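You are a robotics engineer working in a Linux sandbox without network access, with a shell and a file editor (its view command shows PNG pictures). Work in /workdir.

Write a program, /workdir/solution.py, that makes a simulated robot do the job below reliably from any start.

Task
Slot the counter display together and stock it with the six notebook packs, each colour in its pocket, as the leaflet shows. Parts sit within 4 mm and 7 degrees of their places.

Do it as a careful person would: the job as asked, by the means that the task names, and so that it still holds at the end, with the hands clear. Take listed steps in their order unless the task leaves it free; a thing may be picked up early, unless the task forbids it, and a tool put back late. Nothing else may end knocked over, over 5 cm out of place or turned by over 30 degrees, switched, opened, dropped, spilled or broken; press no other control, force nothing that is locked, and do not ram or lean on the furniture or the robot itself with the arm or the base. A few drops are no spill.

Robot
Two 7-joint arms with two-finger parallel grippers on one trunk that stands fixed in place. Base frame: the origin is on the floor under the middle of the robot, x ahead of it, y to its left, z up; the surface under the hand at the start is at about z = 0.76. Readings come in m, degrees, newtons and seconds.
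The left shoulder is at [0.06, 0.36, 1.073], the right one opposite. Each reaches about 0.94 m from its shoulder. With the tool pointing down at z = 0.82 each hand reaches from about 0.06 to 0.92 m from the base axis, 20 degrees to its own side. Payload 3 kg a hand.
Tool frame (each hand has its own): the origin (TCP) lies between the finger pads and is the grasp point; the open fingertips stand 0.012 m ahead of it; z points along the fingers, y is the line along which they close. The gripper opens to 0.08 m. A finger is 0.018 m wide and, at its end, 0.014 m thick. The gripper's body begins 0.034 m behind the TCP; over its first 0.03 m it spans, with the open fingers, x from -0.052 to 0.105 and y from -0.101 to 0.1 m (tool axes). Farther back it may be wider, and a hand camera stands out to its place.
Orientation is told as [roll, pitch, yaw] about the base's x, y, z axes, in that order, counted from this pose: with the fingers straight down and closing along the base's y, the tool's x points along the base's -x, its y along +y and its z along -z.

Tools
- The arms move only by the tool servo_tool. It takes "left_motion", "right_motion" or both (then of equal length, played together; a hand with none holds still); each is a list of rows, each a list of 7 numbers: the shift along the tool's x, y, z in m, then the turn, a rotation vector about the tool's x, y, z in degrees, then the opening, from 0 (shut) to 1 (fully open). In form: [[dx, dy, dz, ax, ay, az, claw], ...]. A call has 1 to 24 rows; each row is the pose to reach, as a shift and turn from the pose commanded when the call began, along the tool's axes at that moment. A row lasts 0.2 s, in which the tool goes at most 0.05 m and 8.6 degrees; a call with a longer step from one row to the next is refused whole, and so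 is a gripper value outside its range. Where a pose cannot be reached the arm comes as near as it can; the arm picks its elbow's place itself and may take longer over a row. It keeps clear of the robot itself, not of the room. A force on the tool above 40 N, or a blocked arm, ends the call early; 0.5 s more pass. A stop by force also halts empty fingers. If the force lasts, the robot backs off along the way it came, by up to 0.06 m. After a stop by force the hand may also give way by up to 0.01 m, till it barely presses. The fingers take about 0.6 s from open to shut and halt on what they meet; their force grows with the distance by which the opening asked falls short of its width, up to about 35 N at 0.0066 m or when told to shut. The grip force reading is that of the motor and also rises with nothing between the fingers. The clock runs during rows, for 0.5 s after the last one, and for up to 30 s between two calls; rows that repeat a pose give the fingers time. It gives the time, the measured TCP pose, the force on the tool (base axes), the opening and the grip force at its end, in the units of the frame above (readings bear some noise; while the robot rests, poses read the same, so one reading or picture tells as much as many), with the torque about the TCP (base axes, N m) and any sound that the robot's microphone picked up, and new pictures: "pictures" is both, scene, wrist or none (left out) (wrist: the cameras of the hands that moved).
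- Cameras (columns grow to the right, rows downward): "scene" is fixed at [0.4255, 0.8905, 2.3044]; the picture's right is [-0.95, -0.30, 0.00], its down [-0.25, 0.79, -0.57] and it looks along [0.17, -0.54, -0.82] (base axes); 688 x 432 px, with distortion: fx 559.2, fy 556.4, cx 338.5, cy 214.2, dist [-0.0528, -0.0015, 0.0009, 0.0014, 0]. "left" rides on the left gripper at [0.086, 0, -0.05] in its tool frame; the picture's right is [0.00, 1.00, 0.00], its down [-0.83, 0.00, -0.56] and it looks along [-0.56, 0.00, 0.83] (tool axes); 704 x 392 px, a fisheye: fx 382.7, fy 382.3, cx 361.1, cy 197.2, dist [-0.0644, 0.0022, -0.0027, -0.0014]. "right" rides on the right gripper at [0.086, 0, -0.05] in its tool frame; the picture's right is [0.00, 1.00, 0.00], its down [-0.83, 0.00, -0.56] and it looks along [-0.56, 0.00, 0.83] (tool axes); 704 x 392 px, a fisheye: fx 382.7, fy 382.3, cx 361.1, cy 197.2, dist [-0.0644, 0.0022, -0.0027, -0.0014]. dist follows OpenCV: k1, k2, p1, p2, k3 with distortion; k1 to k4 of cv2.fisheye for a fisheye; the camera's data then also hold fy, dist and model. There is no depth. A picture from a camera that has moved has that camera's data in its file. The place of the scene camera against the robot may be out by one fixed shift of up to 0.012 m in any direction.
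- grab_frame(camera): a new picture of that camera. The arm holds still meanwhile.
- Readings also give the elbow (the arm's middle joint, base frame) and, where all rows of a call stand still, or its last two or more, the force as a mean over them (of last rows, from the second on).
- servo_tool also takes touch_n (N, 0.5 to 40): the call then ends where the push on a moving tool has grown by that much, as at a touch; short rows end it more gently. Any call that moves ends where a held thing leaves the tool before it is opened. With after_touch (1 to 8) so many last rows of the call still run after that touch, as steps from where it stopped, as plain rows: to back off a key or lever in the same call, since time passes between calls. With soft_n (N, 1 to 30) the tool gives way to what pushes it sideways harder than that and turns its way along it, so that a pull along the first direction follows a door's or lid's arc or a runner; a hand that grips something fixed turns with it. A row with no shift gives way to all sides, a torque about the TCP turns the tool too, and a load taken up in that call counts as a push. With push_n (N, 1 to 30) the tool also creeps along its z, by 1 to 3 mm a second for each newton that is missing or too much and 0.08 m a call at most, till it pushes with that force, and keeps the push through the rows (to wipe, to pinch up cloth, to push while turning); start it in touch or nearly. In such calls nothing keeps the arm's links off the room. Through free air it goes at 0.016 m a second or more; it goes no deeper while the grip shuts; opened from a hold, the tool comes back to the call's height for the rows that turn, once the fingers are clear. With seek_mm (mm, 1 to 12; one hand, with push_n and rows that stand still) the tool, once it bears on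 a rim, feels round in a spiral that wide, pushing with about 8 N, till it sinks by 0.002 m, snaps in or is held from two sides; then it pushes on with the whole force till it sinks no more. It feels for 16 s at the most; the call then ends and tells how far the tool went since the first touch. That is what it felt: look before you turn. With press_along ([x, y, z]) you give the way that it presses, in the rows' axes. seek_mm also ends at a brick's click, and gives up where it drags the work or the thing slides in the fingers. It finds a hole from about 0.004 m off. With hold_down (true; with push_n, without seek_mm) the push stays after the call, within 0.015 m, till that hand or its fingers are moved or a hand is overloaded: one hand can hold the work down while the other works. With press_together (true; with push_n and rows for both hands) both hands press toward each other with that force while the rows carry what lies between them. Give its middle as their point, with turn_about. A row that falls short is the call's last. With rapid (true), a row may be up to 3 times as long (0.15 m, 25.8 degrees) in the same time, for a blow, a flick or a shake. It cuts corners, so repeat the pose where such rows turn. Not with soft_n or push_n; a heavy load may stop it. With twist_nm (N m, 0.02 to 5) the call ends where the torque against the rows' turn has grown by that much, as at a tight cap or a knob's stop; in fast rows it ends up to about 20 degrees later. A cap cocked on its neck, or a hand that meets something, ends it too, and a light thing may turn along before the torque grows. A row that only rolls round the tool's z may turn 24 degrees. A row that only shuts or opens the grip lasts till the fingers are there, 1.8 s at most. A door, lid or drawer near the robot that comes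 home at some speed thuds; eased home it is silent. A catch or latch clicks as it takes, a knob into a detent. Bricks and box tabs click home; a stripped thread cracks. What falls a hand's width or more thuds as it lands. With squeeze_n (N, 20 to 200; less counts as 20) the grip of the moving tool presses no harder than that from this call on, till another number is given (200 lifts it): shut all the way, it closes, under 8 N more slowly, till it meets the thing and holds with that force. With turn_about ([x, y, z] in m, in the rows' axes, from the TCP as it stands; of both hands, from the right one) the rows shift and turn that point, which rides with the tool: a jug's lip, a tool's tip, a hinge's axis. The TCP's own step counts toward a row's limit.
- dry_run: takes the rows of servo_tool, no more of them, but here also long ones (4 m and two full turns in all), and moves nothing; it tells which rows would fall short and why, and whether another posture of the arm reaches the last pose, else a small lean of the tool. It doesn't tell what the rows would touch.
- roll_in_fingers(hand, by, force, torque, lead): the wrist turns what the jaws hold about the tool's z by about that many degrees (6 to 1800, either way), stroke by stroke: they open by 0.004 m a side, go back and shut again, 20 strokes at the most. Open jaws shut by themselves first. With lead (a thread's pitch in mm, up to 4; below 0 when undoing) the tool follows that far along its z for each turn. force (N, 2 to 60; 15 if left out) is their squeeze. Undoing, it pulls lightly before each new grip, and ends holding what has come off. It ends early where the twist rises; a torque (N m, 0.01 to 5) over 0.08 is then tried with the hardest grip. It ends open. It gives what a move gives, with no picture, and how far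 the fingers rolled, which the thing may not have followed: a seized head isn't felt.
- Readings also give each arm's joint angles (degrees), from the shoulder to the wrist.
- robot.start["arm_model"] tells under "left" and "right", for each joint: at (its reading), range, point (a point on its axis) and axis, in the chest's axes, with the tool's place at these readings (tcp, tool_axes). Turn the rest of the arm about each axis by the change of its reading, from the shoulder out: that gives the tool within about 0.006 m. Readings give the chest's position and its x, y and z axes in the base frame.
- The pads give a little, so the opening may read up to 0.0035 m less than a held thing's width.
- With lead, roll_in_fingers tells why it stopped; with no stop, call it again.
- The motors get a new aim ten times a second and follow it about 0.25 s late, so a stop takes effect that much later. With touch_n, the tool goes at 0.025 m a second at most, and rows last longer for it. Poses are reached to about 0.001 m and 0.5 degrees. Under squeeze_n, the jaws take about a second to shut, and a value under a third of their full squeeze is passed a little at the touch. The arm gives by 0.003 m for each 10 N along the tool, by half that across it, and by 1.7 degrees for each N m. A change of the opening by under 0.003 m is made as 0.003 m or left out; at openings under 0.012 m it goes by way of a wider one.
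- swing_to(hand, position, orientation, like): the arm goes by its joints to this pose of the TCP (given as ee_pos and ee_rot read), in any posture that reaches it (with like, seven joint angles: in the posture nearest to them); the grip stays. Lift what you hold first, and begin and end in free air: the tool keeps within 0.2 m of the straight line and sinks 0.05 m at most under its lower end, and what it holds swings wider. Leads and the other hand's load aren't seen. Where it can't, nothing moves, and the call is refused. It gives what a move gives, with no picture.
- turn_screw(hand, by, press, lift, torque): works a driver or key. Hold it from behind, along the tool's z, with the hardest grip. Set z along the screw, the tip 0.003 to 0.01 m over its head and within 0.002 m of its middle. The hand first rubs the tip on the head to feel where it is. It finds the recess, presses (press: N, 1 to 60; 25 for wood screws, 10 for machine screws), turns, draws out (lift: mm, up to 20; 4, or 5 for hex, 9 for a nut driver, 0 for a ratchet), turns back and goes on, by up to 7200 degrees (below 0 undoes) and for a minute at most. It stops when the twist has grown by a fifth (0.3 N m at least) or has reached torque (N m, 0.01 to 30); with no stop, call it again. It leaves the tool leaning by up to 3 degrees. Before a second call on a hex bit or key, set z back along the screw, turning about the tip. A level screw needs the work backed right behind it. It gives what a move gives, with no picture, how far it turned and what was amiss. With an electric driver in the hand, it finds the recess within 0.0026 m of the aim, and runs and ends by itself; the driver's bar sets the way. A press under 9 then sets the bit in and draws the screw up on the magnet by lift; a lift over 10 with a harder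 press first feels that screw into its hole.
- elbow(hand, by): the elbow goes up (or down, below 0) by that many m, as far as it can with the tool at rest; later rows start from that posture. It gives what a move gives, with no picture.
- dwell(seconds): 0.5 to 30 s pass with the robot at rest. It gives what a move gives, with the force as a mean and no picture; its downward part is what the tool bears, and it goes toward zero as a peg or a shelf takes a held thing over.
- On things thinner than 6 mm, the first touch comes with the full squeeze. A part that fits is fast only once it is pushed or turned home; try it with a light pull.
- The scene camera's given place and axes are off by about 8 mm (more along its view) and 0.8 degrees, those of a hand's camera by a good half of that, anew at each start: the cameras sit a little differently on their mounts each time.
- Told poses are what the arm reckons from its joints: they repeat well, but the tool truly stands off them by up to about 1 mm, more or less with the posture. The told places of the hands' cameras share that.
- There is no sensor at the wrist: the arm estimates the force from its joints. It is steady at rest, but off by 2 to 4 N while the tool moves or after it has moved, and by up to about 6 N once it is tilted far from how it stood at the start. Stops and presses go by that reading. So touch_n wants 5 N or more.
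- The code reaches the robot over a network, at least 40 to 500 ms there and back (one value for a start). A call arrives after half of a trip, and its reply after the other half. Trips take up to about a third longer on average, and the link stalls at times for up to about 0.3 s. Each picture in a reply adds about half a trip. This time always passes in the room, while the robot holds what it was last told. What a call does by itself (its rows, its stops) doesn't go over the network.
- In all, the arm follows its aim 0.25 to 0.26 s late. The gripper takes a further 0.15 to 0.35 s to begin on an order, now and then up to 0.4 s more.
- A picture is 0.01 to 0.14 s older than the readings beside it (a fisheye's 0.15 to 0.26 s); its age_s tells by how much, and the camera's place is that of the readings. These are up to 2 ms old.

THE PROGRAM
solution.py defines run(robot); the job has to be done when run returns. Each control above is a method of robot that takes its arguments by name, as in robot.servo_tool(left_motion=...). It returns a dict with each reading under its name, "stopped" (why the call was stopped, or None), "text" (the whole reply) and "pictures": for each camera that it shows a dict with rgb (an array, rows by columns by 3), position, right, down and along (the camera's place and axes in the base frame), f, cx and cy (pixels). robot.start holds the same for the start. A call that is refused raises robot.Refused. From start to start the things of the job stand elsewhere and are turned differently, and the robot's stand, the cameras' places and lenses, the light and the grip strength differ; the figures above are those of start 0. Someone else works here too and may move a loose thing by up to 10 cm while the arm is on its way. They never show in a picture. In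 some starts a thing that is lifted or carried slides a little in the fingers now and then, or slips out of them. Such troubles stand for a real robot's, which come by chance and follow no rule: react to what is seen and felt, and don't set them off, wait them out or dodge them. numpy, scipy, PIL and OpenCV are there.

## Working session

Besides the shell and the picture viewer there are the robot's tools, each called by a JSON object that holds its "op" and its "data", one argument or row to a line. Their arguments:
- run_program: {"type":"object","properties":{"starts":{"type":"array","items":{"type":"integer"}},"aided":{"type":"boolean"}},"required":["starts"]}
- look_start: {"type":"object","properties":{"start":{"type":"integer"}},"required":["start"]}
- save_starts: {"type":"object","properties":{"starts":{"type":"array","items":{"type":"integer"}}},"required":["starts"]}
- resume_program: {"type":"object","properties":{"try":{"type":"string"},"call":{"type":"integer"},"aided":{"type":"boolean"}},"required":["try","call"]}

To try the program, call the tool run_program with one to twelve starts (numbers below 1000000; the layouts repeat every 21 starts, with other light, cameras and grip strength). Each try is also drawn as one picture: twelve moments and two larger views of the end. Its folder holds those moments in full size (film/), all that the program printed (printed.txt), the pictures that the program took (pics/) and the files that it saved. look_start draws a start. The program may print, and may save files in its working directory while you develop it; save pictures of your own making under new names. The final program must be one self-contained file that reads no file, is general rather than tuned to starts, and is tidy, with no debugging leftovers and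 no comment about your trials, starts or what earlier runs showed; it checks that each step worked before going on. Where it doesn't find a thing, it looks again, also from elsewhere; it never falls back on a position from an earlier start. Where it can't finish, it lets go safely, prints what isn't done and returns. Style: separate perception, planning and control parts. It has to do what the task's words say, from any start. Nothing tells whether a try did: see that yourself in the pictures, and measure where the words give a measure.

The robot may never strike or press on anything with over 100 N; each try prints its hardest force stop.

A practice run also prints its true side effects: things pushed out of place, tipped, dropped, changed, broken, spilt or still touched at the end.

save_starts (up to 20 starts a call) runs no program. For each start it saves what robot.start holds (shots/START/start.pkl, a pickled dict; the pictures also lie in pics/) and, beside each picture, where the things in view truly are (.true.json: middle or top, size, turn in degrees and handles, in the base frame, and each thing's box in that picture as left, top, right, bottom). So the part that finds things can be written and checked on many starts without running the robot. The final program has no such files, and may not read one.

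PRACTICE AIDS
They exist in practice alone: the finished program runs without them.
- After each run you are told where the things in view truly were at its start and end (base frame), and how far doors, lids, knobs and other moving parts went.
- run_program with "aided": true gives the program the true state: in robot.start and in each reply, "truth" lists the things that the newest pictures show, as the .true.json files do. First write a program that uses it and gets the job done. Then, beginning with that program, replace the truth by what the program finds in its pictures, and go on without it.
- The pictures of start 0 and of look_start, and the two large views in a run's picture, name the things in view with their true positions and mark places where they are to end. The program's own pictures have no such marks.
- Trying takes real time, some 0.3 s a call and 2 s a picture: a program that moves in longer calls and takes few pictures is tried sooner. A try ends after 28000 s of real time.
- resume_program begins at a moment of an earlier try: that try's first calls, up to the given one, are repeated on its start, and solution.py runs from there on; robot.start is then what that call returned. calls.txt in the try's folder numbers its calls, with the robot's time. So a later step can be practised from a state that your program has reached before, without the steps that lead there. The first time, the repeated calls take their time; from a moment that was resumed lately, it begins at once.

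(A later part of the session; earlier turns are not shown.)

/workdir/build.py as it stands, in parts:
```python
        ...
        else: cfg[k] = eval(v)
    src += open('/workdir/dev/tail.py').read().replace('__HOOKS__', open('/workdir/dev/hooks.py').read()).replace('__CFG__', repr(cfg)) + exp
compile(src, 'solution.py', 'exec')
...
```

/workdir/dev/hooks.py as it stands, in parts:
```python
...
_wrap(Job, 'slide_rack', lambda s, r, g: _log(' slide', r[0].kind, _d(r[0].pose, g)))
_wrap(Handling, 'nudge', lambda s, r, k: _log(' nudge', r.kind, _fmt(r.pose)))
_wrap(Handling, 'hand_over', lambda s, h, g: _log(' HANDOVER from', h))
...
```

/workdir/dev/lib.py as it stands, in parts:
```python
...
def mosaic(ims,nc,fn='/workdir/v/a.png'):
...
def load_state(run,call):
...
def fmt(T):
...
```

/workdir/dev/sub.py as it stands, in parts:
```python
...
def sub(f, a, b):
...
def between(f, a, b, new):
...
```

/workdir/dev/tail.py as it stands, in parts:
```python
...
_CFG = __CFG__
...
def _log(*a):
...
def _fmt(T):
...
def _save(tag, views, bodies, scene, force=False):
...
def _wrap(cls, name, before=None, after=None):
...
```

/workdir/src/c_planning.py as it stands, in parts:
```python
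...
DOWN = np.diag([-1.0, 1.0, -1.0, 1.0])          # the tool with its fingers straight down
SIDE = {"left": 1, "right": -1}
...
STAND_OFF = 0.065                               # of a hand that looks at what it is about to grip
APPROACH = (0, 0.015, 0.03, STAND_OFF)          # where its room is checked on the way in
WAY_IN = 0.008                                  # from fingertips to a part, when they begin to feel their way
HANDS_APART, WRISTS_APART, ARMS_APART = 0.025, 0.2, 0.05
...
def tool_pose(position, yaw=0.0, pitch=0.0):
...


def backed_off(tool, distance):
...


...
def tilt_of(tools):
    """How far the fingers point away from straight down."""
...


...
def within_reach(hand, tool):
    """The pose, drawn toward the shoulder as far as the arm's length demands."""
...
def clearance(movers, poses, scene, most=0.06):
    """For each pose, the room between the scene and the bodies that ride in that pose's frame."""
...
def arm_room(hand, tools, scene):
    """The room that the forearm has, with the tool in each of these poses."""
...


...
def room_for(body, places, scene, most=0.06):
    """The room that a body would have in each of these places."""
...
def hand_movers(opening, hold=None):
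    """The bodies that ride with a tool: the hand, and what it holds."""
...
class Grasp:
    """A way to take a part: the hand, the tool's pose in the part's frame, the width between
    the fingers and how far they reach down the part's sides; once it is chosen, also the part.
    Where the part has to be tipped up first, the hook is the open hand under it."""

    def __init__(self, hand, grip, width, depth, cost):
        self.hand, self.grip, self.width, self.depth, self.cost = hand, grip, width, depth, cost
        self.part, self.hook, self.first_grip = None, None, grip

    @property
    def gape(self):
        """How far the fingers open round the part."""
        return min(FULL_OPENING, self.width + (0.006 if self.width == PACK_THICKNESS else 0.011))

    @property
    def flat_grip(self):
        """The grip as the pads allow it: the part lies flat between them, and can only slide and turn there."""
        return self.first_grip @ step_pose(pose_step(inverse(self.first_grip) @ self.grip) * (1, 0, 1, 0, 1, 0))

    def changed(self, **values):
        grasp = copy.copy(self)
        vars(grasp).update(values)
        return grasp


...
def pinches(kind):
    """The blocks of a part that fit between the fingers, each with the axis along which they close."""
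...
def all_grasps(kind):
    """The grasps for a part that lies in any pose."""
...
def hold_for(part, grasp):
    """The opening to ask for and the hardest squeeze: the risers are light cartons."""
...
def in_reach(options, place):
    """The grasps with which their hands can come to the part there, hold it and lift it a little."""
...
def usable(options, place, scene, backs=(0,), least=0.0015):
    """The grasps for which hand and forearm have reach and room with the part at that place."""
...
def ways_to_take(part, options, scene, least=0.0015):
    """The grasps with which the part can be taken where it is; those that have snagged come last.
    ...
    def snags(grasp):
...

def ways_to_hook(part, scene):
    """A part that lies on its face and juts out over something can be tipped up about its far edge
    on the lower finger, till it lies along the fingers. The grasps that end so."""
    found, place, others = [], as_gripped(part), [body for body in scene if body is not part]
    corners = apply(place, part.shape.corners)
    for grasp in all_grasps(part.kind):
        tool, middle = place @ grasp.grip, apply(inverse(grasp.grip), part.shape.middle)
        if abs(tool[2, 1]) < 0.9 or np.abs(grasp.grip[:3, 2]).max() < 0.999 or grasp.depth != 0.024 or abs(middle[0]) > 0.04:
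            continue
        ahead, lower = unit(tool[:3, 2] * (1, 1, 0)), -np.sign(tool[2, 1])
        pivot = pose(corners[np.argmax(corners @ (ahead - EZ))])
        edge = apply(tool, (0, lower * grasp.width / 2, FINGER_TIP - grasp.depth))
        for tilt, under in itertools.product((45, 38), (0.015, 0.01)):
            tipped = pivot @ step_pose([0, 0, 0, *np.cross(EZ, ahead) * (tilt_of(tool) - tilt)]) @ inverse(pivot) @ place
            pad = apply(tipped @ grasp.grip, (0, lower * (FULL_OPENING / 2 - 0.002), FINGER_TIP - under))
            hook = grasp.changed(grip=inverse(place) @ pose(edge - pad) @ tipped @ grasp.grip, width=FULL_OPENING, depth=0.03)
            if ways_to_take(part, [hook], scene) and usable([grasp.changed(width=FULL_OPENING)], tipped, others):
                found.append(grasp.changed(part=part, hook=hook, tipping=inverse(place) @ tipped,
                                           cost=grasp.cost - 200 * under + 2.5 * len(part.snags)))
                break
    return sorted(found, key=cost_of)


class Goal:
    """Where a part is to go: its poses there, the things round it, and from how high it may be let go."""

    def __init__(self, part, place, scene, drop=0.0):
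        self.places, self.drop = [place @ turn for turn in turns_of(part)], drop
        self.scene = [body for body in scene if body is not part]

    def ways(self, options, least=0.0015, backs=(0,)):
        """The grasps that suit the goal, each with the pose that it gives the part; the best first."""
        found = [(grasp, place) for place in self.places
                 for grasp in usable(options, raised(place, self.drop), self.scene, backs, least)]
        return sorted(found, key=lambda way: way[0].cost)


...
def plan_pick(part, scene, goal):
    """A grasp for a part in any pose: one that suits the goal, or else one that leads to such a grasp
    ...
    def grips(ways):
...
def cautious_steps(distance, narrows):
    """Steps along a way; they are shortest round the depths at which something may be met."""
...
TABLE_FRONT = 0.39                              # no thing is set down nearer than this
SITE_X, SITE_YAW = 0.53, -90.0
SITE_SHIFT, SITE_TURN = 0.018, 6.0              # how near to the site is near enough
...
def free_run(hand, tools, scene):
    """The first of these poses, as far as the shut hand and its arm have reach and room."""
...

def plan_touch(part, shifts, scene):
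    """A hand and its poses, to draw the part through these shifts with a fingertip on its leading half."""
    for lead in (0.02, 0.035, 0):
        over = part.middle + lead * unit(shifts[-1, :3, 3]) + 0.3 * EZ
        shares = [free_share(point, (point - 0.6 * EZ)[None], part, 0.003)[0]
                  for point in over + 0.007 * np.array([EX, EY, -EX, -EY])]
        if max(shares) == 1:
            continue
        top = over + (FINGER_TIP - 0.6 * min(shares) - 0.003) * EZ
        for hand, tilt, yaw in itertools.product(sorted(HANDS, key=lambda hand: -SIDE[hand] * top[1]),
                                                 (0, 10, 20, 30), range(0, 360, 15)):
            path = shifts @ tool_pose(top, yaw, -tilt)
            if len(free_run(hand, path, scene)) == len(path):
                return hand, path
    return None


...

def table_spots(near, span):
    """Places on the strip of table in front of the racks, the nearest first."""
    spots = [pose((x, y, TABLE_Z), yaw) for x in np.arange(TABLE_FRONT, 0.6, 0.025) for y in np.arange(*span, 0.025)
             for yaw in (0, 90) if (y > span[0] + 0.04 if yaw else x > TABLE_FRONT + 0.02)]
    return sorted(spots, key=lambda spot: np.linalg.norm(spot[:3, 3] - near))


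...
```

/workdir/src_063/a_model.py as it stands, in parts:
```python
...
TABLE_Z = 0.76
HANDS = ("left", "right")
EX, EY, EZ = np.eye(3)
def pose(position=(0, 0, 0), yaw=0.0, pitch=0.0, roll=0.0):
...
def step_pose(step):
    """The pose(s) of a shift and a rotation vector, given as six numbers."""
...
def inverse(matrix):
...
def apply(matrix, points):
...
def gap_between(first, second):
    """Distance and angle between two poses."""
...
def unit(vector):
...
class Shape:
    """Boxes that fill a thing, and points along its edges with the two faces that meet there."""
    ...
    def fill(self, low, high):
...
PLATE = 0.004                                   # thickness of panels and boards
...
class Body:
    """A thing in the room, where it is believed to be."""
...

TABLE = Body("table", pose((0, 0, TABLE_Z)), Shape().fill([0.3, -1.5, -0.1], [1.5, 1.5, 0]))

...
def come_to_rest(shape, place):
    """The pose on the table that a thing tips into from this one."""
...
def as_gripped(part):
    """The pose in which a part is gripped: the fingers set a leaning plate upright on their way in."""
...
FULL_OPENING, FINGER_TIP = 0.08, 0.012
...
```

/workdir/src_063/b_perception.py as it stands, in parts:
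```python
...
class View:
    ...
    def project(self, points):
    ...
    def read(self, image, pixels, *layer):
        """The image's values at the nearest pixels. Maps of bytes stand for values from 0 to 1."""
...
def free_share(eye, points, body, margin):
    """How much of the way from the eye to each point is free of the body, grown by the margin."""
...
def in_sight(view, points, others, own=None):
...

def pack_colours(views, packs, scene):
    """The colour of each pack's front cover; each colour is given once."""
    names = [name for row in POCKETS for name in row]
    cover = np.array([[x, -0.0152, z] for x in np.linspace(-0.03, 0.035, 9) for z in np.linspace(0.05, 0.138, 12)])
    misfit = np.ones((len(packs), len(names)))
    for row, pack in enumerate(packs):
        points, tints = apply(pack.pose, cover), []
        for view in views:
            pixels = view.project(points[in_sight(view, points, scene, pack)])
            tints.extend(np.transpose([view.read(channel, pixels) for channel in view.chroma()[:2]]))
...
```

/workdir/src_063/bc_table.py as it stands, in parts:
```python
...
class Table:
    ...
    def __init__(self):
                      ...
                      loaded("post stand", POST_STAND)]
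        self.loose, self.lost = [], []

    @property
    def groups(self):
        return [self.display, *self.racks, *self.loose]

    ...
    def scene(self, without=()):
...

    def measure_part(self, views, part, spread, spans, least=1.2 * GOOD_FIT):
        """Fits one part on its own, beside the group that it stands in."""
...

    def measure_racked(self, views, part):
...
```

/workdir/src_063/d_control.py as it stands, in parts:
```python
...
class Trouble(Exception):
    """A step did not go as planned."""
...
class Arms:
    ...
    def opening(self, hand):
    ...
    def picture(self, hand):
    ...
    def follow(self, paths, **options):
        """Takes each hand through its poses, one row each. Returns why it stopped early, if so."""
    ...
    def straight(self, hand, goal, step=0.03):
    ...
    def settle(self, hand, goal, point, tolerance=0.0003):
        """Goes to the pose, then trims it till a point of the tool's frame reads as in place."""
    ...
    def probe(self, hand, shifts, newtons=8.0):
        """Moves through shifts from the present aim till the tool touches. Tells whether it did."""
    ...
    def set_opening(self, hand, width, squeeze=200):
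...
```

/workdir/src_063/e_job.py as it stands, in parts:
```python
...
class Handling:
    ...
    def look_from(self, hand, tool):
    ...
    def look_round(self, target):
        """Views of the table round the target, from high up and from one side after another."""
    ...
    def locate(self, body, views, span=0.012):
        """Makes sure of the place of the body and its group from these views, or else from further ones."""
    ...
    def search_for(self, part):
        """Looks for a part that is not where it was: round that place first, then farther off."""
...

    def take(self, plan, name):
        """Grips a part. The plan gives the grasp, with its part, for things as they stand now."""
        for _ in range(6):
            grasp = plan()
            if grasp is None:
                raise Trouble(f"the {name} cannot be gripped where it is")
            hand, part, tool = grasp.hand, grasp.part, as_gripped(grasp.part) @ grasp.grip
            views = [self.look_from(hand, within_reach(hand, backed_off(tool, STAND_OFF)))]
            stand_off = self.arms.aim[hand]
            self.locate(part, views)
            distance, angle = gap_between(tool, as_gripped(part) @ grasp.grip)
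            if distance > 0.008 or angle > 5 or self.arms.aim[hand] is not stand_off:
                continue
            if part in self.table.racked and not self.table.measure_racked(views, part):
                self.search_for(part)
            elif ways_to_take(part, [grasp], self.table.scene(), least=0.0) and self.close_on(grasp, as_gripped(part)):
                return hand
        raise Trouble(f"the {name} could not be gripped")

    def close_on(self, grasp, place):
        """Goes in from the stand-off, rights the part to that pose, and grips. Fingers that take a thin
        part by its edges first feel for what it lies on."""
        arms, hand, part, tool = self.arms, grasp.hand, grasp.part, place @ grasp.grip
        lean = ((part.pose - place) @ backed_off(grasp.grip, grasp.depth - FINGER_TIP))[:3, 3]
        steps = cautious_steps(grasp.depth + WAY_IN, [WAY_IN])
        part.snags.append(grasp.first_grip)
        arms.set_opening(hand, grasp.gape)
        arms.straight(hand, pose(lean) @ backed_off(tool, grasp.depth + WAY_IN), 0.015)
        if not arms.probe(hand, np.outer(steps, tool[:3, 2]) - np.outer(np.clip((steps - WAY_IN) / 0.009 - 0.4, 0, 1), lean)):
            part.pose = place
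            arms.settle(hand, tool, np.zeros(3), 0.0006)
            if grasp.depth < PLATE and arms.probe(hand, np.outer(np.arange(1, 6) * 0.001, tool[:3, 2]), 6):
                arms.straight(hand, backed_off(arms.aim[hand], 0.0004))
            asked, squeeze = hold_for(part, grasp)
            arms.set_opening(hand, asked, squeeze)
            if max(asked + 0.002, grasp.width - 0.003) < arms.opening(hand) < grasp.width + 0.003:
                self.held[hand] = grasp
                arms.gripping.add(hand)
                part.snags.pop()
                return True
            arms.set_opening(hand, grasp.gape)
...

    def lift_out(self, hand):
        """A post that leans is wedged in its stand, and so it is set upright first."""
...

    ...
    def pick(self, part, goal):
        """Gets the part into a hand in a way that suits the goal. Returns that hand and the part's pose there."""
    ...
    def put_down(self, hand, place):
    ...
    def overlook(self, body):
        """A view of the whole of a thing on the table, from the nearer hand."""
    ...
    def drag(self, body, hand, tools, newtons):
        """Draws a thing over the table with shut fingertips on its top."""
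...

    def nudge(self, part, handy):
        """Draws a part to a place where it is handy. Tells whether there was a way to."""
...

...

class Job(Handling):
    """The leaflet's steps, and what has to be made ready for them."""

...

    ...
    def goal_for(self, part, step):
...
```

```bash
cd /workdir && cat dev/sub.py && python - <<'E'
exec(open('/workdir/dev/sub.py').read())
sub(A,'''TABLE = Body("table", pose((0, 0, TABLE_Z)), Shape().fill([0.3, -1.5, -0.1], [1.5, 1.5, 0]))''',
'''# The table's frame is at its near right corner. Till that is seen, the table is taken to be ample.
AMPLE_TABLE = pose((0.3, -1.5, TABLE_Z))
TABLE = Body("table", AMPLE_TABLE, Shape().fill([0, 0, -0.1], [1.2, 3, 0]))''')
sub(T,'''        self.loose, self.lost = [], []

    @property
    def groups''','''        self.loose, self.lost = [], []
        TABLE.pose = AMPLE_TABLE

    @property
    def groups''')
sub(T,'''    def measure_part(self''','''    def find_corner(self, views):
        """Looks for the table's front edge and its right one. Tells whether it found both."""
        front = table_edge(views, self.scene(), 0, (0.24, 0.39), (-0.48, -0.25))
        right = table_edge(views, self.scene(), 1, (-0.8, -0.44), (0.38, 0.6))
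        if None not in (front, right):
            TABLE.pose = pose((front, right, TABLE_Z))
        return None not in (front, right)

    def measure_part(self''')
sub(B,'''def pack_colours(''','''def table_edge(views, scene, axis, across, along):
    """Where on that axis the table ends: at the sharpest change of shade that the views agree on."""
    places, changes = np.arange(*across, 0.001), []
    for view, at in itertools.product(views, np.arange(*along, 0.01)):
        points = np.outer(places, np.eye(3)[axis]) + at * np.eye(3)[1 - axis] + TABLE_Z * EZ
        shades = np.where(in_sight(view, points, scene)[:, None], view.read(view.image, view.project(points)), np.nan)
        changes.append(np.linalg.norm(shades[4:] - shades[:-4], axis=1))
    levels = [np.percentile(seen, 30) if len(seen) >= 20 else 0 for seen in (row[np.isfinite(row)] for row in np.transpose(changes))]
    return places[np.argmax(levels) + 2] if max(levels) > 20 else None


def pack_colours(''')
sub(C,'''    Where the part has to be tipped up first, the hook is the open hand under it."""''','''    Where the part has to be tipped up first, the hook is the open hand under its edge, and the
    tool goes from there through the poses of the tipping."""''')
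sub(C,"self.part, self.hook, self.first_grip = None, None, grip","self.part, self.first_grip, self.hook, self.tipping = None, grip, None, None")
sub(C,'''    @property
    def gape(self):''','''    @property
    def stand_off(self):
        """The tool's pose from which the hand has a last look at the part."""
        return backed_off(self.grip, STAND_OFF) if self.hook is None else backed_off(self.hook.grip, HOOK_APPROACH[-1])

    @property
    def gape(self):''')
sub(C,'''WAY_IN = 0.008 ''','''HOOK_APPROACH = (0, 0.015, 0.032)
WAY_IN = 0.008 ''')
between(C,'def ways_to_hook(','class Goal:','''def too_wide(part):
    """Whether the part lies on a face that the fingers cannot span."""
    return all(abs(part.pose[2, closing]) > 0.9 for _, _, closing in pinches(part.kind))


def hooked(grasp, part, tilt, under):
    """The grasp as it is made by tipping the part up about its far edge, with the tool at that tilt
    and the lower finger that far under the near edge."""
    place = part.pose
    tool, corners = place @ grasp.grip, apply(place, part.shape.corners)
    ahead, lower = unit(tool[:3, 2] * (1, 1, 0)), -np.sign(tool[2, 1])
    pivot = pose(corners[np.argmax(corners @ (ahead - EZ))])
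    turns = np.outer(np.linspace(0, tilt_of(tool) - tilt, 24), np.r_[0, 0, 0, np.cross(EZ, ahead)])
    tools = pivot @ step_pose(turns) @ inverse(pivot) @ tool
    tools[:, :3, :3] = tools[-1, :3, :3]
    edge = apply(tool, (0, lower * grasp.width / 2, FINGER_TIP - grasp.depth))
    pad = apply(tools[0], (0, lower * (FULL_OPENING / 2 - 0.002), FINGER_TIP - under))
    tools[:, :3, 3] += np.outer(np.linspace(1, 0, len(tools)), edge - pad)
    tipping = inverse(place) @ tools
    return grasp.changed(part=part, hook=grasp.changed(grip=tipping[0], width=FULL_OPENING, depth=under), tipping=tipping,
                         cost=grasp.cost - 200 * under + 2.5 * len(part.snags))


def can_hook(grasp, scene):
    part, others = grasp.part, [body for body in scene if body is not grasp.part]
    tipped = part.pose @ grasp.tipping[-1] @ inverse(grasp.grip)
    return bool(usable([grasp.hook], part.pose, [part, *others], HOOK_APPROACH, 0.001)
                and usable([grasp.changed(width=FULL_OPENING)], tipped, others) and room_for(part, tipped, others)[0] > -0.004)


def ways_to_hook(part, scene):
    """A part that lies on its face and juts out over something can be tipped up on the lower finger,
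    till it lies along the fingers. The grasps that end so."""
    found = []
    for grasp in all_grasps(part.kind):
        square = abs((part.pose @ grasp.grip)[2, 1]) > 0.9 and np.abs(grasp.grip[:3, 2]).max() > 0.999
        if square and grasp.depth == 0.024 and abs(apply(inverse(grasp.grip), part.shape.middle)[0]) < 0.05:
            hooks = (hooked(grasp, part, tilt, under) for under in (0.015, 0.01) for tilt in (50, 44, 38, 32))
            found += itertools.islice((hook for hook in hooks if can_hook(hook, scene)), 1)
    return sorted(found, key=cost_of)


''')
between(C,'def plan_touch(','def table_spots(','''def from_edges(point):
    """How far the point is from the table's front edge, and from its right one."""
    return apply(inverse(TABLE.pose), point)[:2]


def plan_touch(part, shifts, scene):
    """A hand and its poses, to draw the part through these shifts with a fingertip on its leading half."""
    for lead in (0.02, 0.035, 0):
        over = part.middle + lead * unit(shifts[-1, :3, 3]) + 0.3 * EZ
        shares = [free_share(point, (point - 0.6 * EZ)[None], part, 0.003)[0]
                  for point in over + 0.007 * np.array([EX, EY, -EX, -EY])]
        if max(shares) == 1 or from_edges(apply(shifts[-1], over)).min() < min(OVERHANGS) - 0.001:
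            continue
        top = over + (FINGER_TIP - 0.6 * min(shares) - 0.003) * EZ
        for hand, tilt, yaw in itertools.product(sorted(HANDS, key=lambda hand: -SIDE[hand] * top[1]),
                                                 (0, 10, 20, 30), range(0, 360, 15)):
            path = shifts @ tool_pose(top, yaw, -tilt)
            if len(free_run(hand, path, scene)) == len(path):
                return hand, path
    return None


def plan_nudge(part, scene, handy, over_edge=False):
    """A part that cannot be gripped where it lies is drawn to a place where it is handy, on the table or partly
    over its edge, along a way on which it does not tip over. Returns the hand and its poses."""
    others, flat = [body for body in scene if body is not part], come_to_rest(part.shape, part.pose)
    size, least = part.shape.size, min(0.008, room_for(part, part.pose, others)[0] - 0.001)
    ways = [pose(yaw=yaw)[:3, :3] @ flat[:3, np.argmin(np.abs(flat[2, :3]) - size)] for yaw in range(0, 360, 15 if over_edge else 30)]
    ways = [way for way in ways if np.max(np.abs(way @ flat[:3, :3]) / size) * (np.abs(flat[2, :3]) @ size) < 0.62]
    if over_edge:
        moves = [way * np.min((from_edges(part.middle) - left) / np.maximum(-way[:2], 1e-6)) for way in ways for left in OVERHANGS
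                 if from_edges(part.middle).min() > left + 0.003]
        moves = sorted((move for move in moves if np.linalg.norm(move) < 0.45), key=np.linalg.norm)
    else:
        moves = [way * distance for distance in (0.02, 0.04, 0.06, 0.08, 0.11, 0.14, 0.18, 0.23) for way in ways
                 if (part.middle + way * distance)[0] >= TABLE_FRONT and from_edges(part.middle + way * distance)[1] > 0.08]
    for move in moves:
        shares, moved = np.linspace(0, 1, max(11, int(np.linalg.norm(move) / 0.015))), copy.copy(part)
        shifts = np.array([pose(move * share) for share in shares])
        moved.pose = shifts[-1] @ flat
        if room_for(part, shifts @ part.pose, others).min() >= least and room_for(part, moved.pose, others)[0] >= 0.008:
            plan = plan_touch(part, shifts, others)
            if plan and handy(moved, others):
                return plan
    return None


''')
sub(C,'''SITE_X, SITE_YAW =''','''OVERHANGS = (0.09, 0.06, 0.045, 0.035, 0.027)    # from the middle of a part that juts out, to the table's edge
SITE_X, SITE_YAW =''')
between(J,'    def take(self','    def lift_out(','''    def take(self, plan, name):
        """Grips a part. The plan gives the grasp, with its part, for things as they stand now."""
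        for _ in range(6):
            grasp = plan()
            if grasp is None:
                raise Trouble(f"the {name} cannot be gripped where it is")
            hand, part, place = grasp.hand, grasp.part, as_gripped(grasp.part)
            views = [self.look_from(hand, within_reach(hand, place @ grasp.stand_off))]
            stand_off = self.arms.aim[hand]
            self.locate(part, views)
            distance, angle = gap_between(place @ grasp.grip, as_gripped(part) @ grasp.grip)
            if distance > 0.008 or angle > 5 or self.arms.aim[hand] is not stand_off:
                continue
            if grasp.hook is not None:
                if can_hook(grasp, self.table.scene()) and self.hook_up(grasp):
                    return hand
            elif part in self.table.racked and not self.table.measure_racked(views, part):
                self.search_for(part)
            elif ways_to_take(part, [grasp], self.table.scene(), least=0.0) and self.close_on(grasp, as_gripped(part)):
                return hand
        raise Trouble(f"the {name} could not be gripped")

    def grip(self, grasp):
        """Shuts the fingers on the part. Tells whether they hold it; if not, they are open again."""
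        arms, hand = self.arms, grasp.hand
        asked, squeeze = hold_for(grasp.part, grasp)
        arms.set_opening(hand, asked, squeeze)
        if max(asked + 0.002, grasp.width - 0.003) < arms.opening(hand) < grasp.width + 0.003:
            self.held[hand] = grasp
            arms.gripping.add(hand)
            grasp.part.snags.pop()
            return True
        arms.set_opening(hand, (grasp.hook or grasp).gape)
        return False

    def close_on(self, grasp, place):
        """Goes in from the stand-off, rights the part to that pose, and grips. Fingers that take a thin
        part by its edges first feel for what it lies on."""
        arms, hand, part, tool = self.arms, grasp.hand, grasp.part, place @ grasp.grip
        lean = ((part.pose - place) @ backed_off(grasp.grip, grasp.depth - FINGER_TIP))[:3, 3]
        steps = cautious_steps(grasp.depth + WAY_IN, [WAY_IN])
        part.snags.append(grasp.first_grip)
        arms.set_opening(hand, grasp.gape)
        arms.straight(hand, pose(lean) @ backed_off(tool, grasp.depth + WAY_IN), 0.015)
        if not arms.probe(hand, np.outer(steps, tool[:3, 2]) - np.outer(np.clip((steps - WAY_IN) / 0.009 - 0.4, 0, 1), lean)):
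            part.pose = place
            arms.settle(hand, tool, np.zeros(3), 0.0006)
            if grasp.depth < PLATE and arms.probe(hand, np.outer(np.arange(1, 6) * 0.001, tool[:3, 2]), 6):
                arms.straight(hand, backed_off(arms.aim[hand], 0.0004))
            if self.grip(grasp):
                return True
        arms.straight(hand, within_reach(hand, backed_off(tool, STAND_OFF)), 0.015)
        return False

    def hook_up(self, grasp):
        """Goes under the edge of a part that lies on its face, tips it up on the lower finger, and grips."""
        arms, hand, part, place = self.arms, grasp.hand, grasp.part, grasp.part.pose
        tools, way_in = place @ grasp.tipping, HOOK_APPROACH[-1]
        part.snags.append(grasp.first_grip)
        arms.straight(hand, place @ grasp.stand_off, 0.015)
        if not arms.probe(hand, np.outer(cautious_steps(way_in, [way_in - grasp.hook.depth, way_in]), tools[0, :3, 2])):
            if not arms.follow({hand: list(tools)}, touch_n=15) and self.grip(grasp):
                part.pose = tools[-1] @ inverse(grasp.grip)
                return True
            arms.follow({hand: [tool for tool in tools[::-1] if tool[2, 3] <= arms.aim[hand][2, 3] + 0.002]})
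        arms.straight(hand, place @ grasp.stand_off, 0.015)
        return False

''')
between(J,'    def nudge(self','class Job(','''    def nudge(self, part, handy, over_edge=False):
        """Draws a part to a place where it is handy. Tells whether there was a way to."""
        plan = plan_nudge(part, self.table.scene(), handy, over_edge)
        if plan is not None:
            self.drag(part, *plan, 16 if part.kind == "pack" else 6)
        return plan is not None

    def find_corner(self):
        views = []
        for view in self.look_round(np.array([0.42, -0.48, TABLE_Z])):
            views.append(view)
            if len(views) >= 3 and self.table.find_corner(views):
                return
        raise Trouble("the table's edges were not found")

    def make_grippable(self, part, goal):
        """Draws a loose part to where it can be gripped. One that is too wide for the fingers goes
        partly over the table's edge, if need be by way of another place."""
        handy = functools.partial(plan_pick, goal=goal)
        for _ in range(5):
            if handy(part, self.table.scene()):
                return
            if too_wide(part):
                if TABLE.pose is AMPLE_TABLE:
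                    self.find_corner()
                moved = self.nudge(part, handy, True) or self.nudge(part, functools.partial(plan_nudge, handy=handy, over_edge=True))
            else:
                moved = self.nudge(part, handy)
            if not moved:
                return


''')
E
python - <<'E'
exec(open('/workdir/dev/sub.py').read())
H='/workdir/dev/hooks.py'
sub(H,"_wrap(Handling, 'nudge', lambda s, r, k: _log(' nudge', r.kind, _fmt(r.pose)))","""_wrap(Handling, 'nudge', lambda s, r, *k: _log(' nudge', r.kind, _fmt(r.pose), k[1:]))
_wrap(Handling, 'hook_up', lambda s, g: _log(' HOOK', g.hand, _fmt(g.part.pose @ g.hook.grip @ DOWN), 'tilt %.0f' % tilt_of(g.part.pose @ g.hook.grip), g.hook.depth, _fmt(g.grip @ DOWN)), lambda s, c, r, g: (_log(' hooked', r, s.arms.opening(g.hand)), s.arms.picture(g.hand)))
_wrap(Table, 'find_corner', None, lambda s, c, r, views: (_log(' corner', r, _fmt(TABLE.pose)), _save('corner', views, [], s.scene(), True)))""")
E
cat > dev/p5.py <<'E'
exec(open('/workdir/dev/lib.py').read())
import time
for run,call in (('064_start46',678),('038_start44',879),('042_start13',42)):
    job=load_state(run,call); t=job.table
    if t.lost:
        part = t.lost.pop(); t.loose.append([part]); part.pose = pose((0.5432, -0.3468, 0.775), -45.18, 0, 90)
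    part=[g[0] for g in t.loose if g[0].kind=='pack'][0]
    print(run,fmt(part.pose),part.middle,[(b.name,fmt(b.pose)) for b in t.racks[1]], fmt(t.display[0].pose))
    step=[s for s in job.steps if s.name==part.name][0]
    goal=job.goal_for(part,step)
    t0=time.time(); w=ways_to_hook(part,t.scene()); print(len(w),time.time()-t0)
    for g in w: print('  ',g.hand,fmt(part.pose@g.hook.grip@DOWN),g.hook.depth,round(g.cost,2),len(goal.ways([g])))
    t0=time.time(); g=plan_pick(part,t.scene(),goal); print(g and fmt(g.grip),time.time()-t0)
    TABLE.pose=pose((0.32,-0.62,0.76))
    handy=functools.partial(plan_pick,goal=goal)
    t0=time.time(); p=plan_nudge(part,t.scene(),handy,True); print('edge',p and (p[0],fmt(p[1][0]@DOWN),fmt(p[1][-1]@DOWN)),time.time()-t0)
    if not p:
        t0=time.time(); p=plan_nudge(part,t.scene(),functools.partial(plan_nudge,handy=handy,over_edge=True)); print('via',p and (p[0],fmt(p[1][0]@DOWN),fmt(p[1][-1]@DOWN)),time.time()-t0)
E
python dev/p5.py
```

```text
T='/workdir/src/bc_table.py'
A,B,S,C,D,J=['/workdir/src/'+n+'.py' for n in ('a_model','b_perception','bb_search','c_planning','d_control','e_job')]
def sub(f, a, b):
    s=open(f).read(); assert s.count(a)==1, (f,a,s.count(a)); open(f,'w').write(s.replace(a,b))
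def between(f, a, b, new):
    s=open(f).read(); assert s.count(a)==1,(a,s.count(a)); i=s.index(a); j=s.index(b,i) if b else len(s); open(f,'w').write(s[:i]+new+s[j:])
064_start46 (750.9 -201.5 799.8 | 90.21 -0.07 -95.19) [ 0.6777 -0.1948  0.7995] [('pack rack', '(732.3 -266.2 760.0 | -0.00 -0.00 -94.36)'), ('purple pack', '(667.5 -326.4 766.0 | -0.00 -0.00 -94.36)')] (522.4 32.8 760.0 | -0.00 0.00 -86.52)
0 1.8636870384216309
None 1.728696346282959
edge ('right', '(657.8 -193.0 826.0 | 0.00 0.00 60.00)', '(360.1 -166.0 826.0 | 0.00 0.00 60.00)') 5.564618110656738
038_start44 (611.1 -282.0 800.3 | -89.99 0.43 -147.79) [ 0.6503 -0.3442  0.8003] [('pack rack', '(710.5 -387.3 760.0 | 0.00 -0.00 -90.99)')] (514.3 -60.3 760.0 | -0.00 -0.00 -89.34)
0 1.5336885452270508
None 1.6544394493103027
edge ('right', '(641.0 -361.9 826.7 | 0.00 0.00 0.00)', '(527.2 -577.7 826.7 | 0.00 0.00 0.00)') 4.849269151687622
042_start13 (543.2 -346.8 775.0 | 90.00 0.00 -45.18) [ 0.4911 -0.3986  0.775 ] [('pack rack', '(714.7 -285.4 760.0 | -0.00 0.00 -81.18)'), ('purple pack', '(665.4 -358.9 766.0 | -0.00 0.00 -81.18)'), ('pink pack', '(704.8 -221.2 766.0 | -0.00 0.00 -81.18)'), ('blue pack', '(724.7 -349.7 766.0 | -0.00 0.00 -81.18)'), ('orange pack', '(764.1 -212.0 766.0 | -0.00 0.00 -81.18)'), ('green pack', '(784.0 -340.5 766.0 | -0.00 0.00 -81.18)')] (743.9 33.1 760.0 | -0.00 0.00 -90.94)
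0 1.5340685844421387
None 1.4775900840759277
edge ('right', '(473.7 -408.6 801.5 | 0.00 0.00 0.00)', '(362.6 -472.2 801.5 | 0.00 0.00 0.00)') 20.644150972366333
```

```bash
cd /workdir && cat > dev/p4.py <<'E'
exec(open('/workdir/dev/lib.py').read())
for run,call in (('064_start46',678),('038_start44',879)):
    job=load_state(run,call); t=job.table
    part=[g[0] for g in t.loose if g[0].kind=='pack'][0]
    scene=t.scene(); others=t.scene(without=[part]); place=part.pose
    print(run)
    for grasp in all_grasps(part.kind):
        square = abs((part.pose @ grasp.grip)[2, 1]) > 0.9 and np.abs(grasp.grip[:3, 2]).max() > 0.999
        if square and grasp.depth == 0.024 and abs(apply(inverse(grasp.grip), part.shape.middle)[0]) < 0.05:
          for under in (0.01,):
            for tilt in (44,38,32):
                g=hooked(grasp,part,tilt,under); T=place@g.hook.grip
                if not in_reach([g.hook],place): continue
                cl={b.name:float(round(1e3*clearance(hand_movers(0.08),[backed_off(T,k) for k in HOOK_APPROACH],[b],0.05).min(),1)) for b in [*scene,TABLE]}
                if min(cl.values())<-4: continue
                tipped = part.pose @ g.tipping[-1] @ inverse(g.grip)
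                print(grasp.hand,tilt,under,fmt(T@DOWN),{k:v for k,v in cl.items() if v<5},'arm %.3f'%arm_room(g.hand,[T,backed_off(T,0.032)],[*scene,TABLE]).min(),len(usable([g.changed(width=FULL_OPENING)], tipped, others)),'%.4f'%room_for(part,tipped,others)[0])
E
python dev/p4.py
```

```text
064_start46
left 44 0.01 (679.3 -175.9 812.8 | 44.00 0.14 174.66) {'pack rack': -1.5, 'pink pack': 2.0, 'table': 4.5} arm -0.016 0 -0.0013
left 38 0.01 (679.1 -178.6 809.9 | 38.00 0.13 174.64) {'pack rack': -0.6, 'pink pack': 2.0} arm -0.015 1 -0.0013
left 32 0.01 (678.8 -181.1 806.8 | 32.00 0.11 174.63) {'pack rack': 0.4, 'pink pack': 2.0} arm -0.010 1 -0.0013
right 44 0.01 (679.3 -175.9 812.8 | 44.00 0.14 174.66) {'pack rack': -1.5, 'pink pack': 2.0, 'table': 4.5} arm -0.030 0 -0.0013
right 38 0.01 (679.1 -178.6 809.9 | 38.00 0.13 174.64) {'pack rack': -0.6, 'pink pack': 2.0} arm -0.027 0 -0.0013
right 32 0.01 (678.8 -181.1 806.8 | 32.00 0.11 174.63) {'pack rack': 0.4, 'pink pack': 2.0} arm -0.020 1 -0.0013
left 44 0.01 (679.3 -175.9 812.8 | -44.00 -0.14 -5.34) {'panel': -1.8, 'tall board': 2.7, 'pack rack': -1.5, 'pink pack': 2.0, 'table': 4.5} arm -0.016 0 -0.0013
left 38 0.01 (679.1 -178.6 809.9 | -38.00 -0.13 -5.36) {'tall board': 2.8, 'pack rack': -0.6, 'pink pack': 2.0} arm -0.015 1 -0.0013
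left 32 0.01 (678.8 -181.1 806.8 | -32.00 -0.11 -5.37) {'pack rack': 0.4, 'pink pack': 2.0} arm -0.010 1 -0.0013
right 44 0.01 (679.3 -175.9 812.8 | -44.00 -0.14 -5.34) {'panel': -1.8, 'tall board': 2.7, 'pack rack': -1.5, 'pink pack': 2.0, 'table': 4.5} arm -0.030 0 -0.0013
right 38 0.01 (679.1 -178.6 809.9 | -38.00 -0.13 -5.36) {'tall board': 2.8, 'pack rack': -0.6, 'pink pack': 2.0} arm -0.027 0 -0.0013
right 32 0.01 (678.8 -181.1 806.8 | -32.00 -0.11 -5.37) {'pack rack': 0.4, 'pink pack': 2.0} arm -0.020 1 -0.0013
left 38 0.01 (638.2 -174.9 809.8 | 38.00 0.13 174.64) {'plinth': -1.0, 'pink pack': 2.0} arm -0.037 0 -0.0013
left 32 0.01 (638.0 -177.4 806.6 | 32.00 0.11 174.63) {'plinth': 0.4, 'pink pack': 2.0} arm -0.035 0 -0.0013
right 38 0.01 (638.2 -174.9 809.8 | 38.00 0.13 174.64) {'plinth': -1.0, 'pink pack': 2.0} arm -0.053 0 -0.0013
right 32 0.01 (638.0 -177.4 806.6 | 32.00 0.11 174.63) {'plinth': 0.4, 'pink pack': 2.0} arm -0.042 1 -0.0013
left 32 0.01 (638.0 -177.4 806.6 | -32.00 -0.11 -5.37) {'plinth': 0.4, 'high board': -1.0, 'tall board': 0.1, 'pink pack': 2.0} arm -0.035 0 -0.0013
right 32 0.01 (638.0 -177.4 806.6 | -32.00 -0.11 -5.37) {'plinth': 0.4, 'high board': -1.0, 'tall board': 0.1, 'pink pack': 2.0} arm -0.042 1 -0.0013
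left 38 0.01 (636.1 -157.9 809.7 | -38.00 0.04 84.86) {'pink pack': 2.0} arm -0.059 0 0.0006
left 32 0.01 (638.6 -158.1 806.5 | -32.00 0.04 84.87) {'pink pack': 2.0} arm -0.062 0 0.0003
left 44 0.01 (630.4 -190.5 812.6 | -44.00 0.05 84.86) {'pink pack': 2.0, 'table': 4.4} arm -0.061 0 0.0009
left 38 0.01 (633.1 -190.8 809.7 | -38.00 0.04 84.86) {'pink pack': 2.0} arm -0.047 1 0.0006
left 32 0.01 (635.6 -191.0 806.6 | -32.00 0.04 84.87) {'pink pack': 2.0} arm -0.034 0 0.0003
left 44 0.01 (627.4 -223.4 812.6 | 44.00 -0.05 -95.14) {'pink pack': 2.0, 'table': 4.4} arm -0.026 0 0.0009
left 38 0.01 (630.1 -223.6 809.8 | 38.00 -0.04 -95.14) {'pink pack': 2.0} arm -0.012 1 0.0006
left 32 0.01 (632.6 -223.8 806.6 | 32.00 -0.04 -95.13) {'pink pack': 2.0} arm -0.006 1 0.0003
left 44 0.01 (627.4 -223.4 812.6 | -44.00 0.05 84.86) {'pink pack': 2.0, 'table': 4.4} arm -0.026 0 0.0009
left 38 0.01 (630.1 -223.6 809.8 | -38.00 0.04 84.86) {'pink pack': 2.0} arm -0.012 1 0.0006
left 32 0.01 (632.6 -223.8 806.6 | -32.00 0.04 84.87) {'pink pack': 2.0} arm -0.006 0 0.0003
038_start44
left 32 0.01 (599.7 -326.0 807.4 | -32.00 -0.23 31.85) {'panel': 0.6, 'high board': -3.0, 'purple pack': 1.7} arm -0.047 0 -0.0004
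right 32 0.01 (599.7 -326.0 807.4 | -32.00 -0.23 31.85) {'panel': 0.6, 'high board': -3.0, 'purple pack': 1.7} arm 0.020 1 -0.0004
left 32 0.01 (599.7 -326.0 807.4 | 32.00 0.23 -148.15) {'panel': 0.6, 'high board': -3.0, 'purple pack': 1.7} arm -0.047 0 -0.0004
right 32 0.01 (599.7 -326.0 807.4 | 32.00 0.23 -148.15) {'panel': 0.6, 'high board': -3.0, 'purple pack': 1.7} arm 0.020 1 -0.0004
```

```bash
cd /workdir && cat > dev/x_edge.py <<'E'

def _work(s):
    t, arms = s.table, s.arms
    part = t.lost.pop(); t.loose.append([part]); part.pose = pose((0.5432, -0.3468, 0.775), -45.18, 0, 90)
    s.locate(part, [s.overlook(part)], 0.02)
    goal = Goal(part, pose((0.5, -0.2, TABLE_Z), -90), t.scene())
    hand, place = s.pick(part, goal)
    s.arms.picture(hand)
    s.put_down(hand, place)
    s.locate(part, [s.overlook(part)], 0.02); _log('RESULT', _fmt(part.pose))
    raise _Done
Job.work = _work
E
python build.py state=runs/042_start13/state_0042_lost.pkl exp=dev/x_edge.py
```

```text
resume at call 42
3272 lines
```

{"op": "resume_program", "data": {
  "try": "042_start13",
  "call": 42,
  "aided": true
}}

```text
start 13: the program ran to its end; ended at 218 s after 44 calls; force stops 0; side effects: none; picture: runs/065_start13/film.png
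truly, at the start (base frame, m): display plinth middle [0.747, 0.031, 0.773], turned -91.0 degrees; stepped side panel middle [0.753, 0.398, 0.842], turned -87.0 degrees; stepped side panel middle [0.793, 0.4, 0.842], turned -87.0 degrees; stepped side panel middle [0.832, 0.402, 0.842], turned -87.0 degrees; price board middle [0.593, 0.38, 0.788], turned -87.0 degrees; low cross board middle [0.673, 0.385, 0.803], turned -87.0 degrees; high cross board middle [0.713, 0.387, 0.818], turned -87.0 degrees; tall cross board middle [0.873, 0.395, 0.833], turned -87.0 degrees; low riser middle [0.566, 0.045, 0.775], turned 84.0 degrees; low riser middle [0.511, 0.157, 0.775], turned 20.0 degrees; tall riser middle [0.54, -0.163, 0.79], turned -40.0 degrees; tall riser middle [0.474, 0.071, 0.79], turned 14.0 degrees; blue notebook pack middle [0.724, -0.351, 0.839], turned -81.0 degrees; orange notebook pack middle [0.764, -0.214, 0.839], turned -81.0 degrees; red notebook pack middle [0.645, -0.232, 0.839], turned -81.0 degrees; green notebook pack middle [0.783, -0.342, 0.839], turned -81.0 degrees
truly, at the end (base frame, m): display plinth middle [0.747, 0.031, 0.773], turned -91.0 degrees; stepped side panel middle [0.753, 0.398, 0.842], turned -87.0 degrees; stepped side panel middle [0.793, 0.4, 0.842], turned -87.0 degrees; stepped side panel middle [0.832, 0.402, 0.842], turned -87.0 degrees; price board middle [0.593, 0.38, 0.788], turned -87.0 degrees; low cross board middle [0.673, 0.385, 0.803], turned -87.0 degrees; high cross board middle [0.713, 0.387, 0.818], turned -87.0 degrees; tall cross board middle [0.873, 0.395, 0.833], turned -87.0 degrees; low riser middle [0.566, 0.045, 0.775], turned 84.0 degrees; low riser middle [0.511, 0.157, 0.775],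 turned 20.0 degrees; tall riser middle [0.54, -0.163, 0.79], turned -40.0 degrees; tall riser middle [0.474, 0.071, 0.79], turned 14.0 degrees; blue notebook pack middle [0.724, -0.351, 0.839], turned -81.0 degrees; orange notebook pack middle [0.764, -0.214, 0.839], turned -81.0 degrees; red notebook pack middle [0.514, -0.407, 0.775], turned -34.0 degrees; green notebook pack middle [0.783, -0.342, 0.839], turned -81.0 degrees
Giving up: the red pack cannot be gripped where it is. Not in place: panel, panel, panel, price board, low board, high board, tall board, low riser, low riser, tall riser, tall riser, blue pack, orange pack, red pack, green pack, pink pack, purple pack, post, post, header.
[  80  204.8]   Trouble: the red pack cannot be gripped where it is
```

```bash
cd /workdir; cut -c1-220 runs/065_start13/log.txt; ls runs/065_start13
```

```text
[  45  111.8]   confirm pack True (-1.25 -0.00 -0.29 | -0.00 0.09 0.00) sup 0.77
[  54  127.1]  corner True (321.0 -498.0 760.0 | 0.00 0.00 0.00)
[  54  127.1]  nudge pack (542.5 -345.7 775.0 | 90.00 -0.00 -45.09) (True,)
[  54  127.1]  drag pack right 11 (490.4 -417.6 801.5 | 0.00 0.00 0.00) (490.4 -458.0 801.5 | 0.00 0.00 0.00)
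[  59  155.5]    . servo_tool {'touch_n': 6} STOP row 11 (right hand): touch r [ 0.4912 -0.4172  0.8022] F[1.8, -0.9, -0.9] w0.0
[  59  155.5]   lower 16.0 left 9.0
[  60  158.8]    . servo_tool {'push_n': 16, 'press_along': [0.0017453283658983088, 0.0017453257076118663, 0.9999969538288952]}  r [ 0.4926 -0.4565  0.8021] F[4.4, 7.7, 15.9] w0.0
[  60  158.8]   expected (543.9 -385.0 775.0 | 90.00 0.00 -45.09)
[  64  164.4]  dragged to (537.6 -376.8 775.0 | 90.00 0.00 -39.53)
[  66  172.3]   confirm pack True (-1.39 0.00 -0.30 | -0.00 -0.05 0.00) sup 0.75
[  68  175.9]  HOOK right (483.6 -492.5 790.9 | 50.00 0.00 -39.60) tilt 50 0.01 (33.0 0.0 135.0 | 0.00 0.00 0.00)
[  70  181.8]    . servo_tool {'touch_n': 8.0}  r [ 0.4832 -0.4927  0.7908] F[2.1, -2.3, 2.1] w0.08
[  71  186.9]    . servo_tool {'touch_n': 15}  r [ 0.4996 -0.4731  0.8535] F[3.1, -0.5, -0.1] w0.08
[  72  188.0]    . servo_tool {'touch_n': 15}  r [ 0.5033 -0.4692  0.8576] F[3.5, -0.1, -0.3] w0.08
[  77  201.8]  hooked False 0.08
[  80  204.8]   SHIFTED pack (-0.12 0.00 -32.60 | -0.00 -0.03 -0.00)
[  80  204.8]   confirm pack True (-7.15 0.00 -36.10 | -0.00 5.75 0.00) sup 0.80
[  80  204.8]   Trouble: the red pack cannot be gripped where it is
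[  86  217.8] end; cpu 31
calls.txt
film
film.png
log.txt
o0054_001_corner.jpg
pics
printed.txt
solution.py
```

View /workdir/runs/065_start13/o0054_001_corner.jpg

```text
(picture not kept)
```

```bash
cd /workdir && cat > dev/x_hook.py <<'E'

def _work(s):
    t, arms = s.table, s.arms
    part = t.lost.pop(); t.loose.append([part]); part.pose = pose((0.5376, -0.3768, 0.775), -39.53, 0, 90)
    TABLE.pose = pose((0.321, -0.498, 0.76))
    arms.aim = {h: arms.tool(h) for h in HANDS}; arms.claw = {h: min(1, arms.opening(h) / 0.08) for h in HANDS}
    s.locate(part, [s.view('right')], 0.02)
    g = ways_to_hook(part, t.scene())[0]; hand = g.hand
    if 'tilt' in _CFG: g = hooked(g, part, _CFG['tilt'], _CFG['under'])
    place = part.pose; tools = place @ g.tipping
    _log('hook', hand, _fmt(tools[0] @ DOWN), g.hook.depth, _fmt(tools[-1] @ DOWN))
    s.look_from(hand, place @ g.stand_off); arms.picture(hand)
    arms.straight(hand, tools[0], 0.004); arms.picture(hand)
    for a, b in ((0, 3), (3, 6), (6, 10), (10, 16), (16, 24)):
        arms.follow({hand: list(tools[a:b])}); arms.picture(hand)
    arms.set_opening(hand, 0, 24); arms.picture(hand); _log('w', arms.opening(hand))
    raise _Done
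Job.work = _work
E
cp runs/042_start13/state_0042_lost.pkl /tmp/state_0066_lost.pkl; python build.py state=/tmp/state_0066_lost.pkl exp=dev/x_hook.py verbose=1; sed -n 64,68p runs/065_start13/calls.txt; cat dev/pic.py
```

```text
resume at call 66
3278 lines
64 164.7 s grab_frame
65 172.3 s servo_tool
66 172.5 s grab_frame
67 175.9 s servo_tool
68 176.2 s grab_frame
"""pic.py RUN out.png call [call ...]  -> montage of the pictures that these grab_frame calls took (wrist pictures turned upright)"""
import sys, glob, os, cv2, numpy as np
run, out, calls = sys.argv[1], sys.argv[2], [int(c) for c in sys.argv[3:]]
d = glob.glob(f'/workdir/runs/{run}*')[0]
files = sorted((f for f in glob.glob(d + '/pics/*.png') if not os.path.basename(f).startswith('000_')), key=lambda f: int(os.path.basename(f).split('_')[0]))
grabs = [int(l.split()[0]) for l in open(d + '/calls.txt') if 'grab_frame' in l]
n = min(len(files), len(grabs)); files, grabs = files[-n:], grabs[-n:]
ims = []
for c in calls:
    i = int(np.argmin([abs(g - c) for g in grabs])); im = cv2.imread(files[i]); print(grabs[i], files[i])
    if 'scene' not in files[i]: im = np.ascontiguousarray(im[::-1, ::-1])
    ims.append(cv2.resize(im, (704, 392)))
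nc = 1 if len(ims) == 1 else 2
while len(ims) % nc: ims.append(ims[0] * 0)
cv2.imwrite(out, np.vstack([np.hstack(ims[i:i + nc]) for i in range(0, len(ims), nc)]))
```

{"op": "resume_program", "data": {
  "try": "065_start13",
  "call": 66,
  "aided": true
}}

```text
start 13: the program ran to its end; ended at 206 s after 24 calls; force stops 0; side effects: none; picture: runs/066_start13/film.png
truly, at the start (base frame, m): display plinth middle [0.747, 0.031, 0.773], turned -91.0 degrees; stepped side panel middle [0.753, 0.398, 0.842], turned -87.0 degrees; stepped side panel middle [0.793, 0.4, 0.842], turned -87.0 degrees; stepped side panel middle [0.832, 0.402, 0.842], turned -87.0 degrees; price board middle [0.593, 0.38, 0.788], turned -87.0 degrees; low cross board middle [0.673, 0.385, 0.803], turned -87.0 degrees; high cross board middle [0.713, 0.387, 0.818], turned -87.0 degrees; tall cross board middle [0.873, 0.395, 0.833], turned -87.0 degrees; low riser middle [0.566, 0.045, 0.775], turned 84.0 degrees; low riser middle [0.511, 0.157, 0.775], turned 20.0 degrees; tall riser middle [0.54, -0.163, 0.79], turned -40.0 degrees; tall riser middle [0.474, 0.071, 0.79], turned 14.0 degrees; blue notebook pack middle [0.724, -0.351, 0.839], turned -81.0 degrees; orange notebook pack middle [0.764, -0.214, 0.839], turned -81.0 degrees; red notebook pack middle [0.645, -0.232, 0.839], turned -81.0 degrees; green notebook pack middle [0.783, -0.342, 0.839], turned -81.0 degrees
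truly, at the end (base frame, m): display plinth middle [0.747, 0.031, 0.773], turned -91.0 degrees; stepped side panel middle [0.753, 0.398, 0.842], turned -87.0 degrees; stepped side panel middle [0.793, 0.4, 0.842], turned -87.0 degrees; stepped side panel middle [0.832, 0.402, 0.842], turned -87.0 degrees; price board middle [0.593, 0.38, 0.788], turned -87.0 degrees; low cross board middle [0.673, 0.385, 0.803], turned -87.0 degrees; high cross board middle [0.713, 0.387, 0.818], turned -87.0 degrees; tall cross board middle [0.873, 0.395, 0.833], turned -87.0 degrees; low riser middle [0.566, 0.045, 0.775], turned 84.0 degrees; low riser middle [0.511, 0.157, 0.775], turned 20.0 degrees; tall riser middle [0.54, -0.163, 0.79], turned -40.0 degrees; tall riser middle [0.474, 0.071, 0.79], turned 14.0 degrees; blue notebook pack middle [0.724, -0.351, 0.839], turned -81.0 degrees; orange notebook pack middle [0.764, -0.214, 0.839], turned -81.0 degrees; red notebook pack middle [0.504, -0.419, 0.775], turned -37.0 degrees; green notebook pack middle [0.783, -0.342, 0.839], turned -81.0 degrees
[  90  206.1] DEV STOP
```

```bash
cd /workdir && cut -c1-220 runs/066_start13/log.txt; python - <<'E'
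exec(open('/workdir/dev/lib.py').read())
fs=sorted(glob.glob('runs/066_start13/pics/*right.png'))[-8:]
mosaic([cv2.resize(cv2.imread(f),None,fx=0.75,fy=0.75) for f in fs],3)
E
```

```text
[  67  172.5]   confirm pack True (-1.11 0.00 -0.13 | -0.00 -0.07 0.00) sup 0.69
[  67  172.5] hook right (483.2 -492.7 790.9 | 50.00 -0.00 -39.60) 0.01 (502.5 -469.3 858.3 | 50.00 -0.00 -39.60)
[  68  177.5]    . servo_tool {}  r [ 0.4678 -0.5124  0.8119] F[2.2, -2.9, 3.8] w0.08
[  71  180.8]    . servo_tool {}  r [ 0.4837 -0.493   0.791 ] F[2.9, -0.9, 2.1] w0.08
[  73  182.5]    . servo_tool {}  r [ 0.4834 -0.4934  0.797 ] F[2.1, 0.2, 0.1] w0.08
[  75  184.2]    . servo_tool {}  r [ 0.4841 -0.492   0.8076] F[1.6, -0.8, -1.8] w0.08
[  77  186.1]    . servo_tool {}  r [ 0.4862 -0.4894  0.8203] F[3.2, -2.1, -0.5] w0.08
[  79  188.3]    . servo_tool {}  r [ 0.4918 -0.4821  0.8382] F[1.6, -1.1, 0.7] w0.08
[  81  191.2]    . servo_tool {}  r [ 0.5029 -0.4691  0.8587] F[1.8, -0.9, 0.9] w0.08
[  83  195.8]    . servo_tool {'squeeze_n': 24}  r [ 0.5028 -0.4691  0.8586] F[1.7, -0.9, 0.8] w0.0
[  84  195.8] w 0.0
[  85  197.5]    . servo_tool {}  l [0.3798 0.5701 1.1   ] F[0.5, 0.3, -0.3] w0.08
[  86  198.9]    . servo_tool {}  l [0.3797 0.5697 1.1303] F[0.4, -0.1, -1.4] w0.08
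[  87  200.2]    . servo_tool {}  r [ 0.4832 -0.4927  0.8844] F[3.9, -0.4, 0.6] w0.0
[  88  201.3]    . servo_tool {}  r [ 0.483  -0.4927  0.914 ] F[4.4, -1.9, 0.7] w0.0
[  89  202.7]    . servo_tool {}  l [0.3799 0.5693 1.0606] F[1.0, 0.3, 1.8] w0.08
[  90  206.1]    . servo_tool {}  r [ 0.3796 -0.5701  1.06  ] F[3.4, -0.9, -0.1] w0.0
[  90  206.1] DEV STOP
[  90  206.1] end; cpu 3
```

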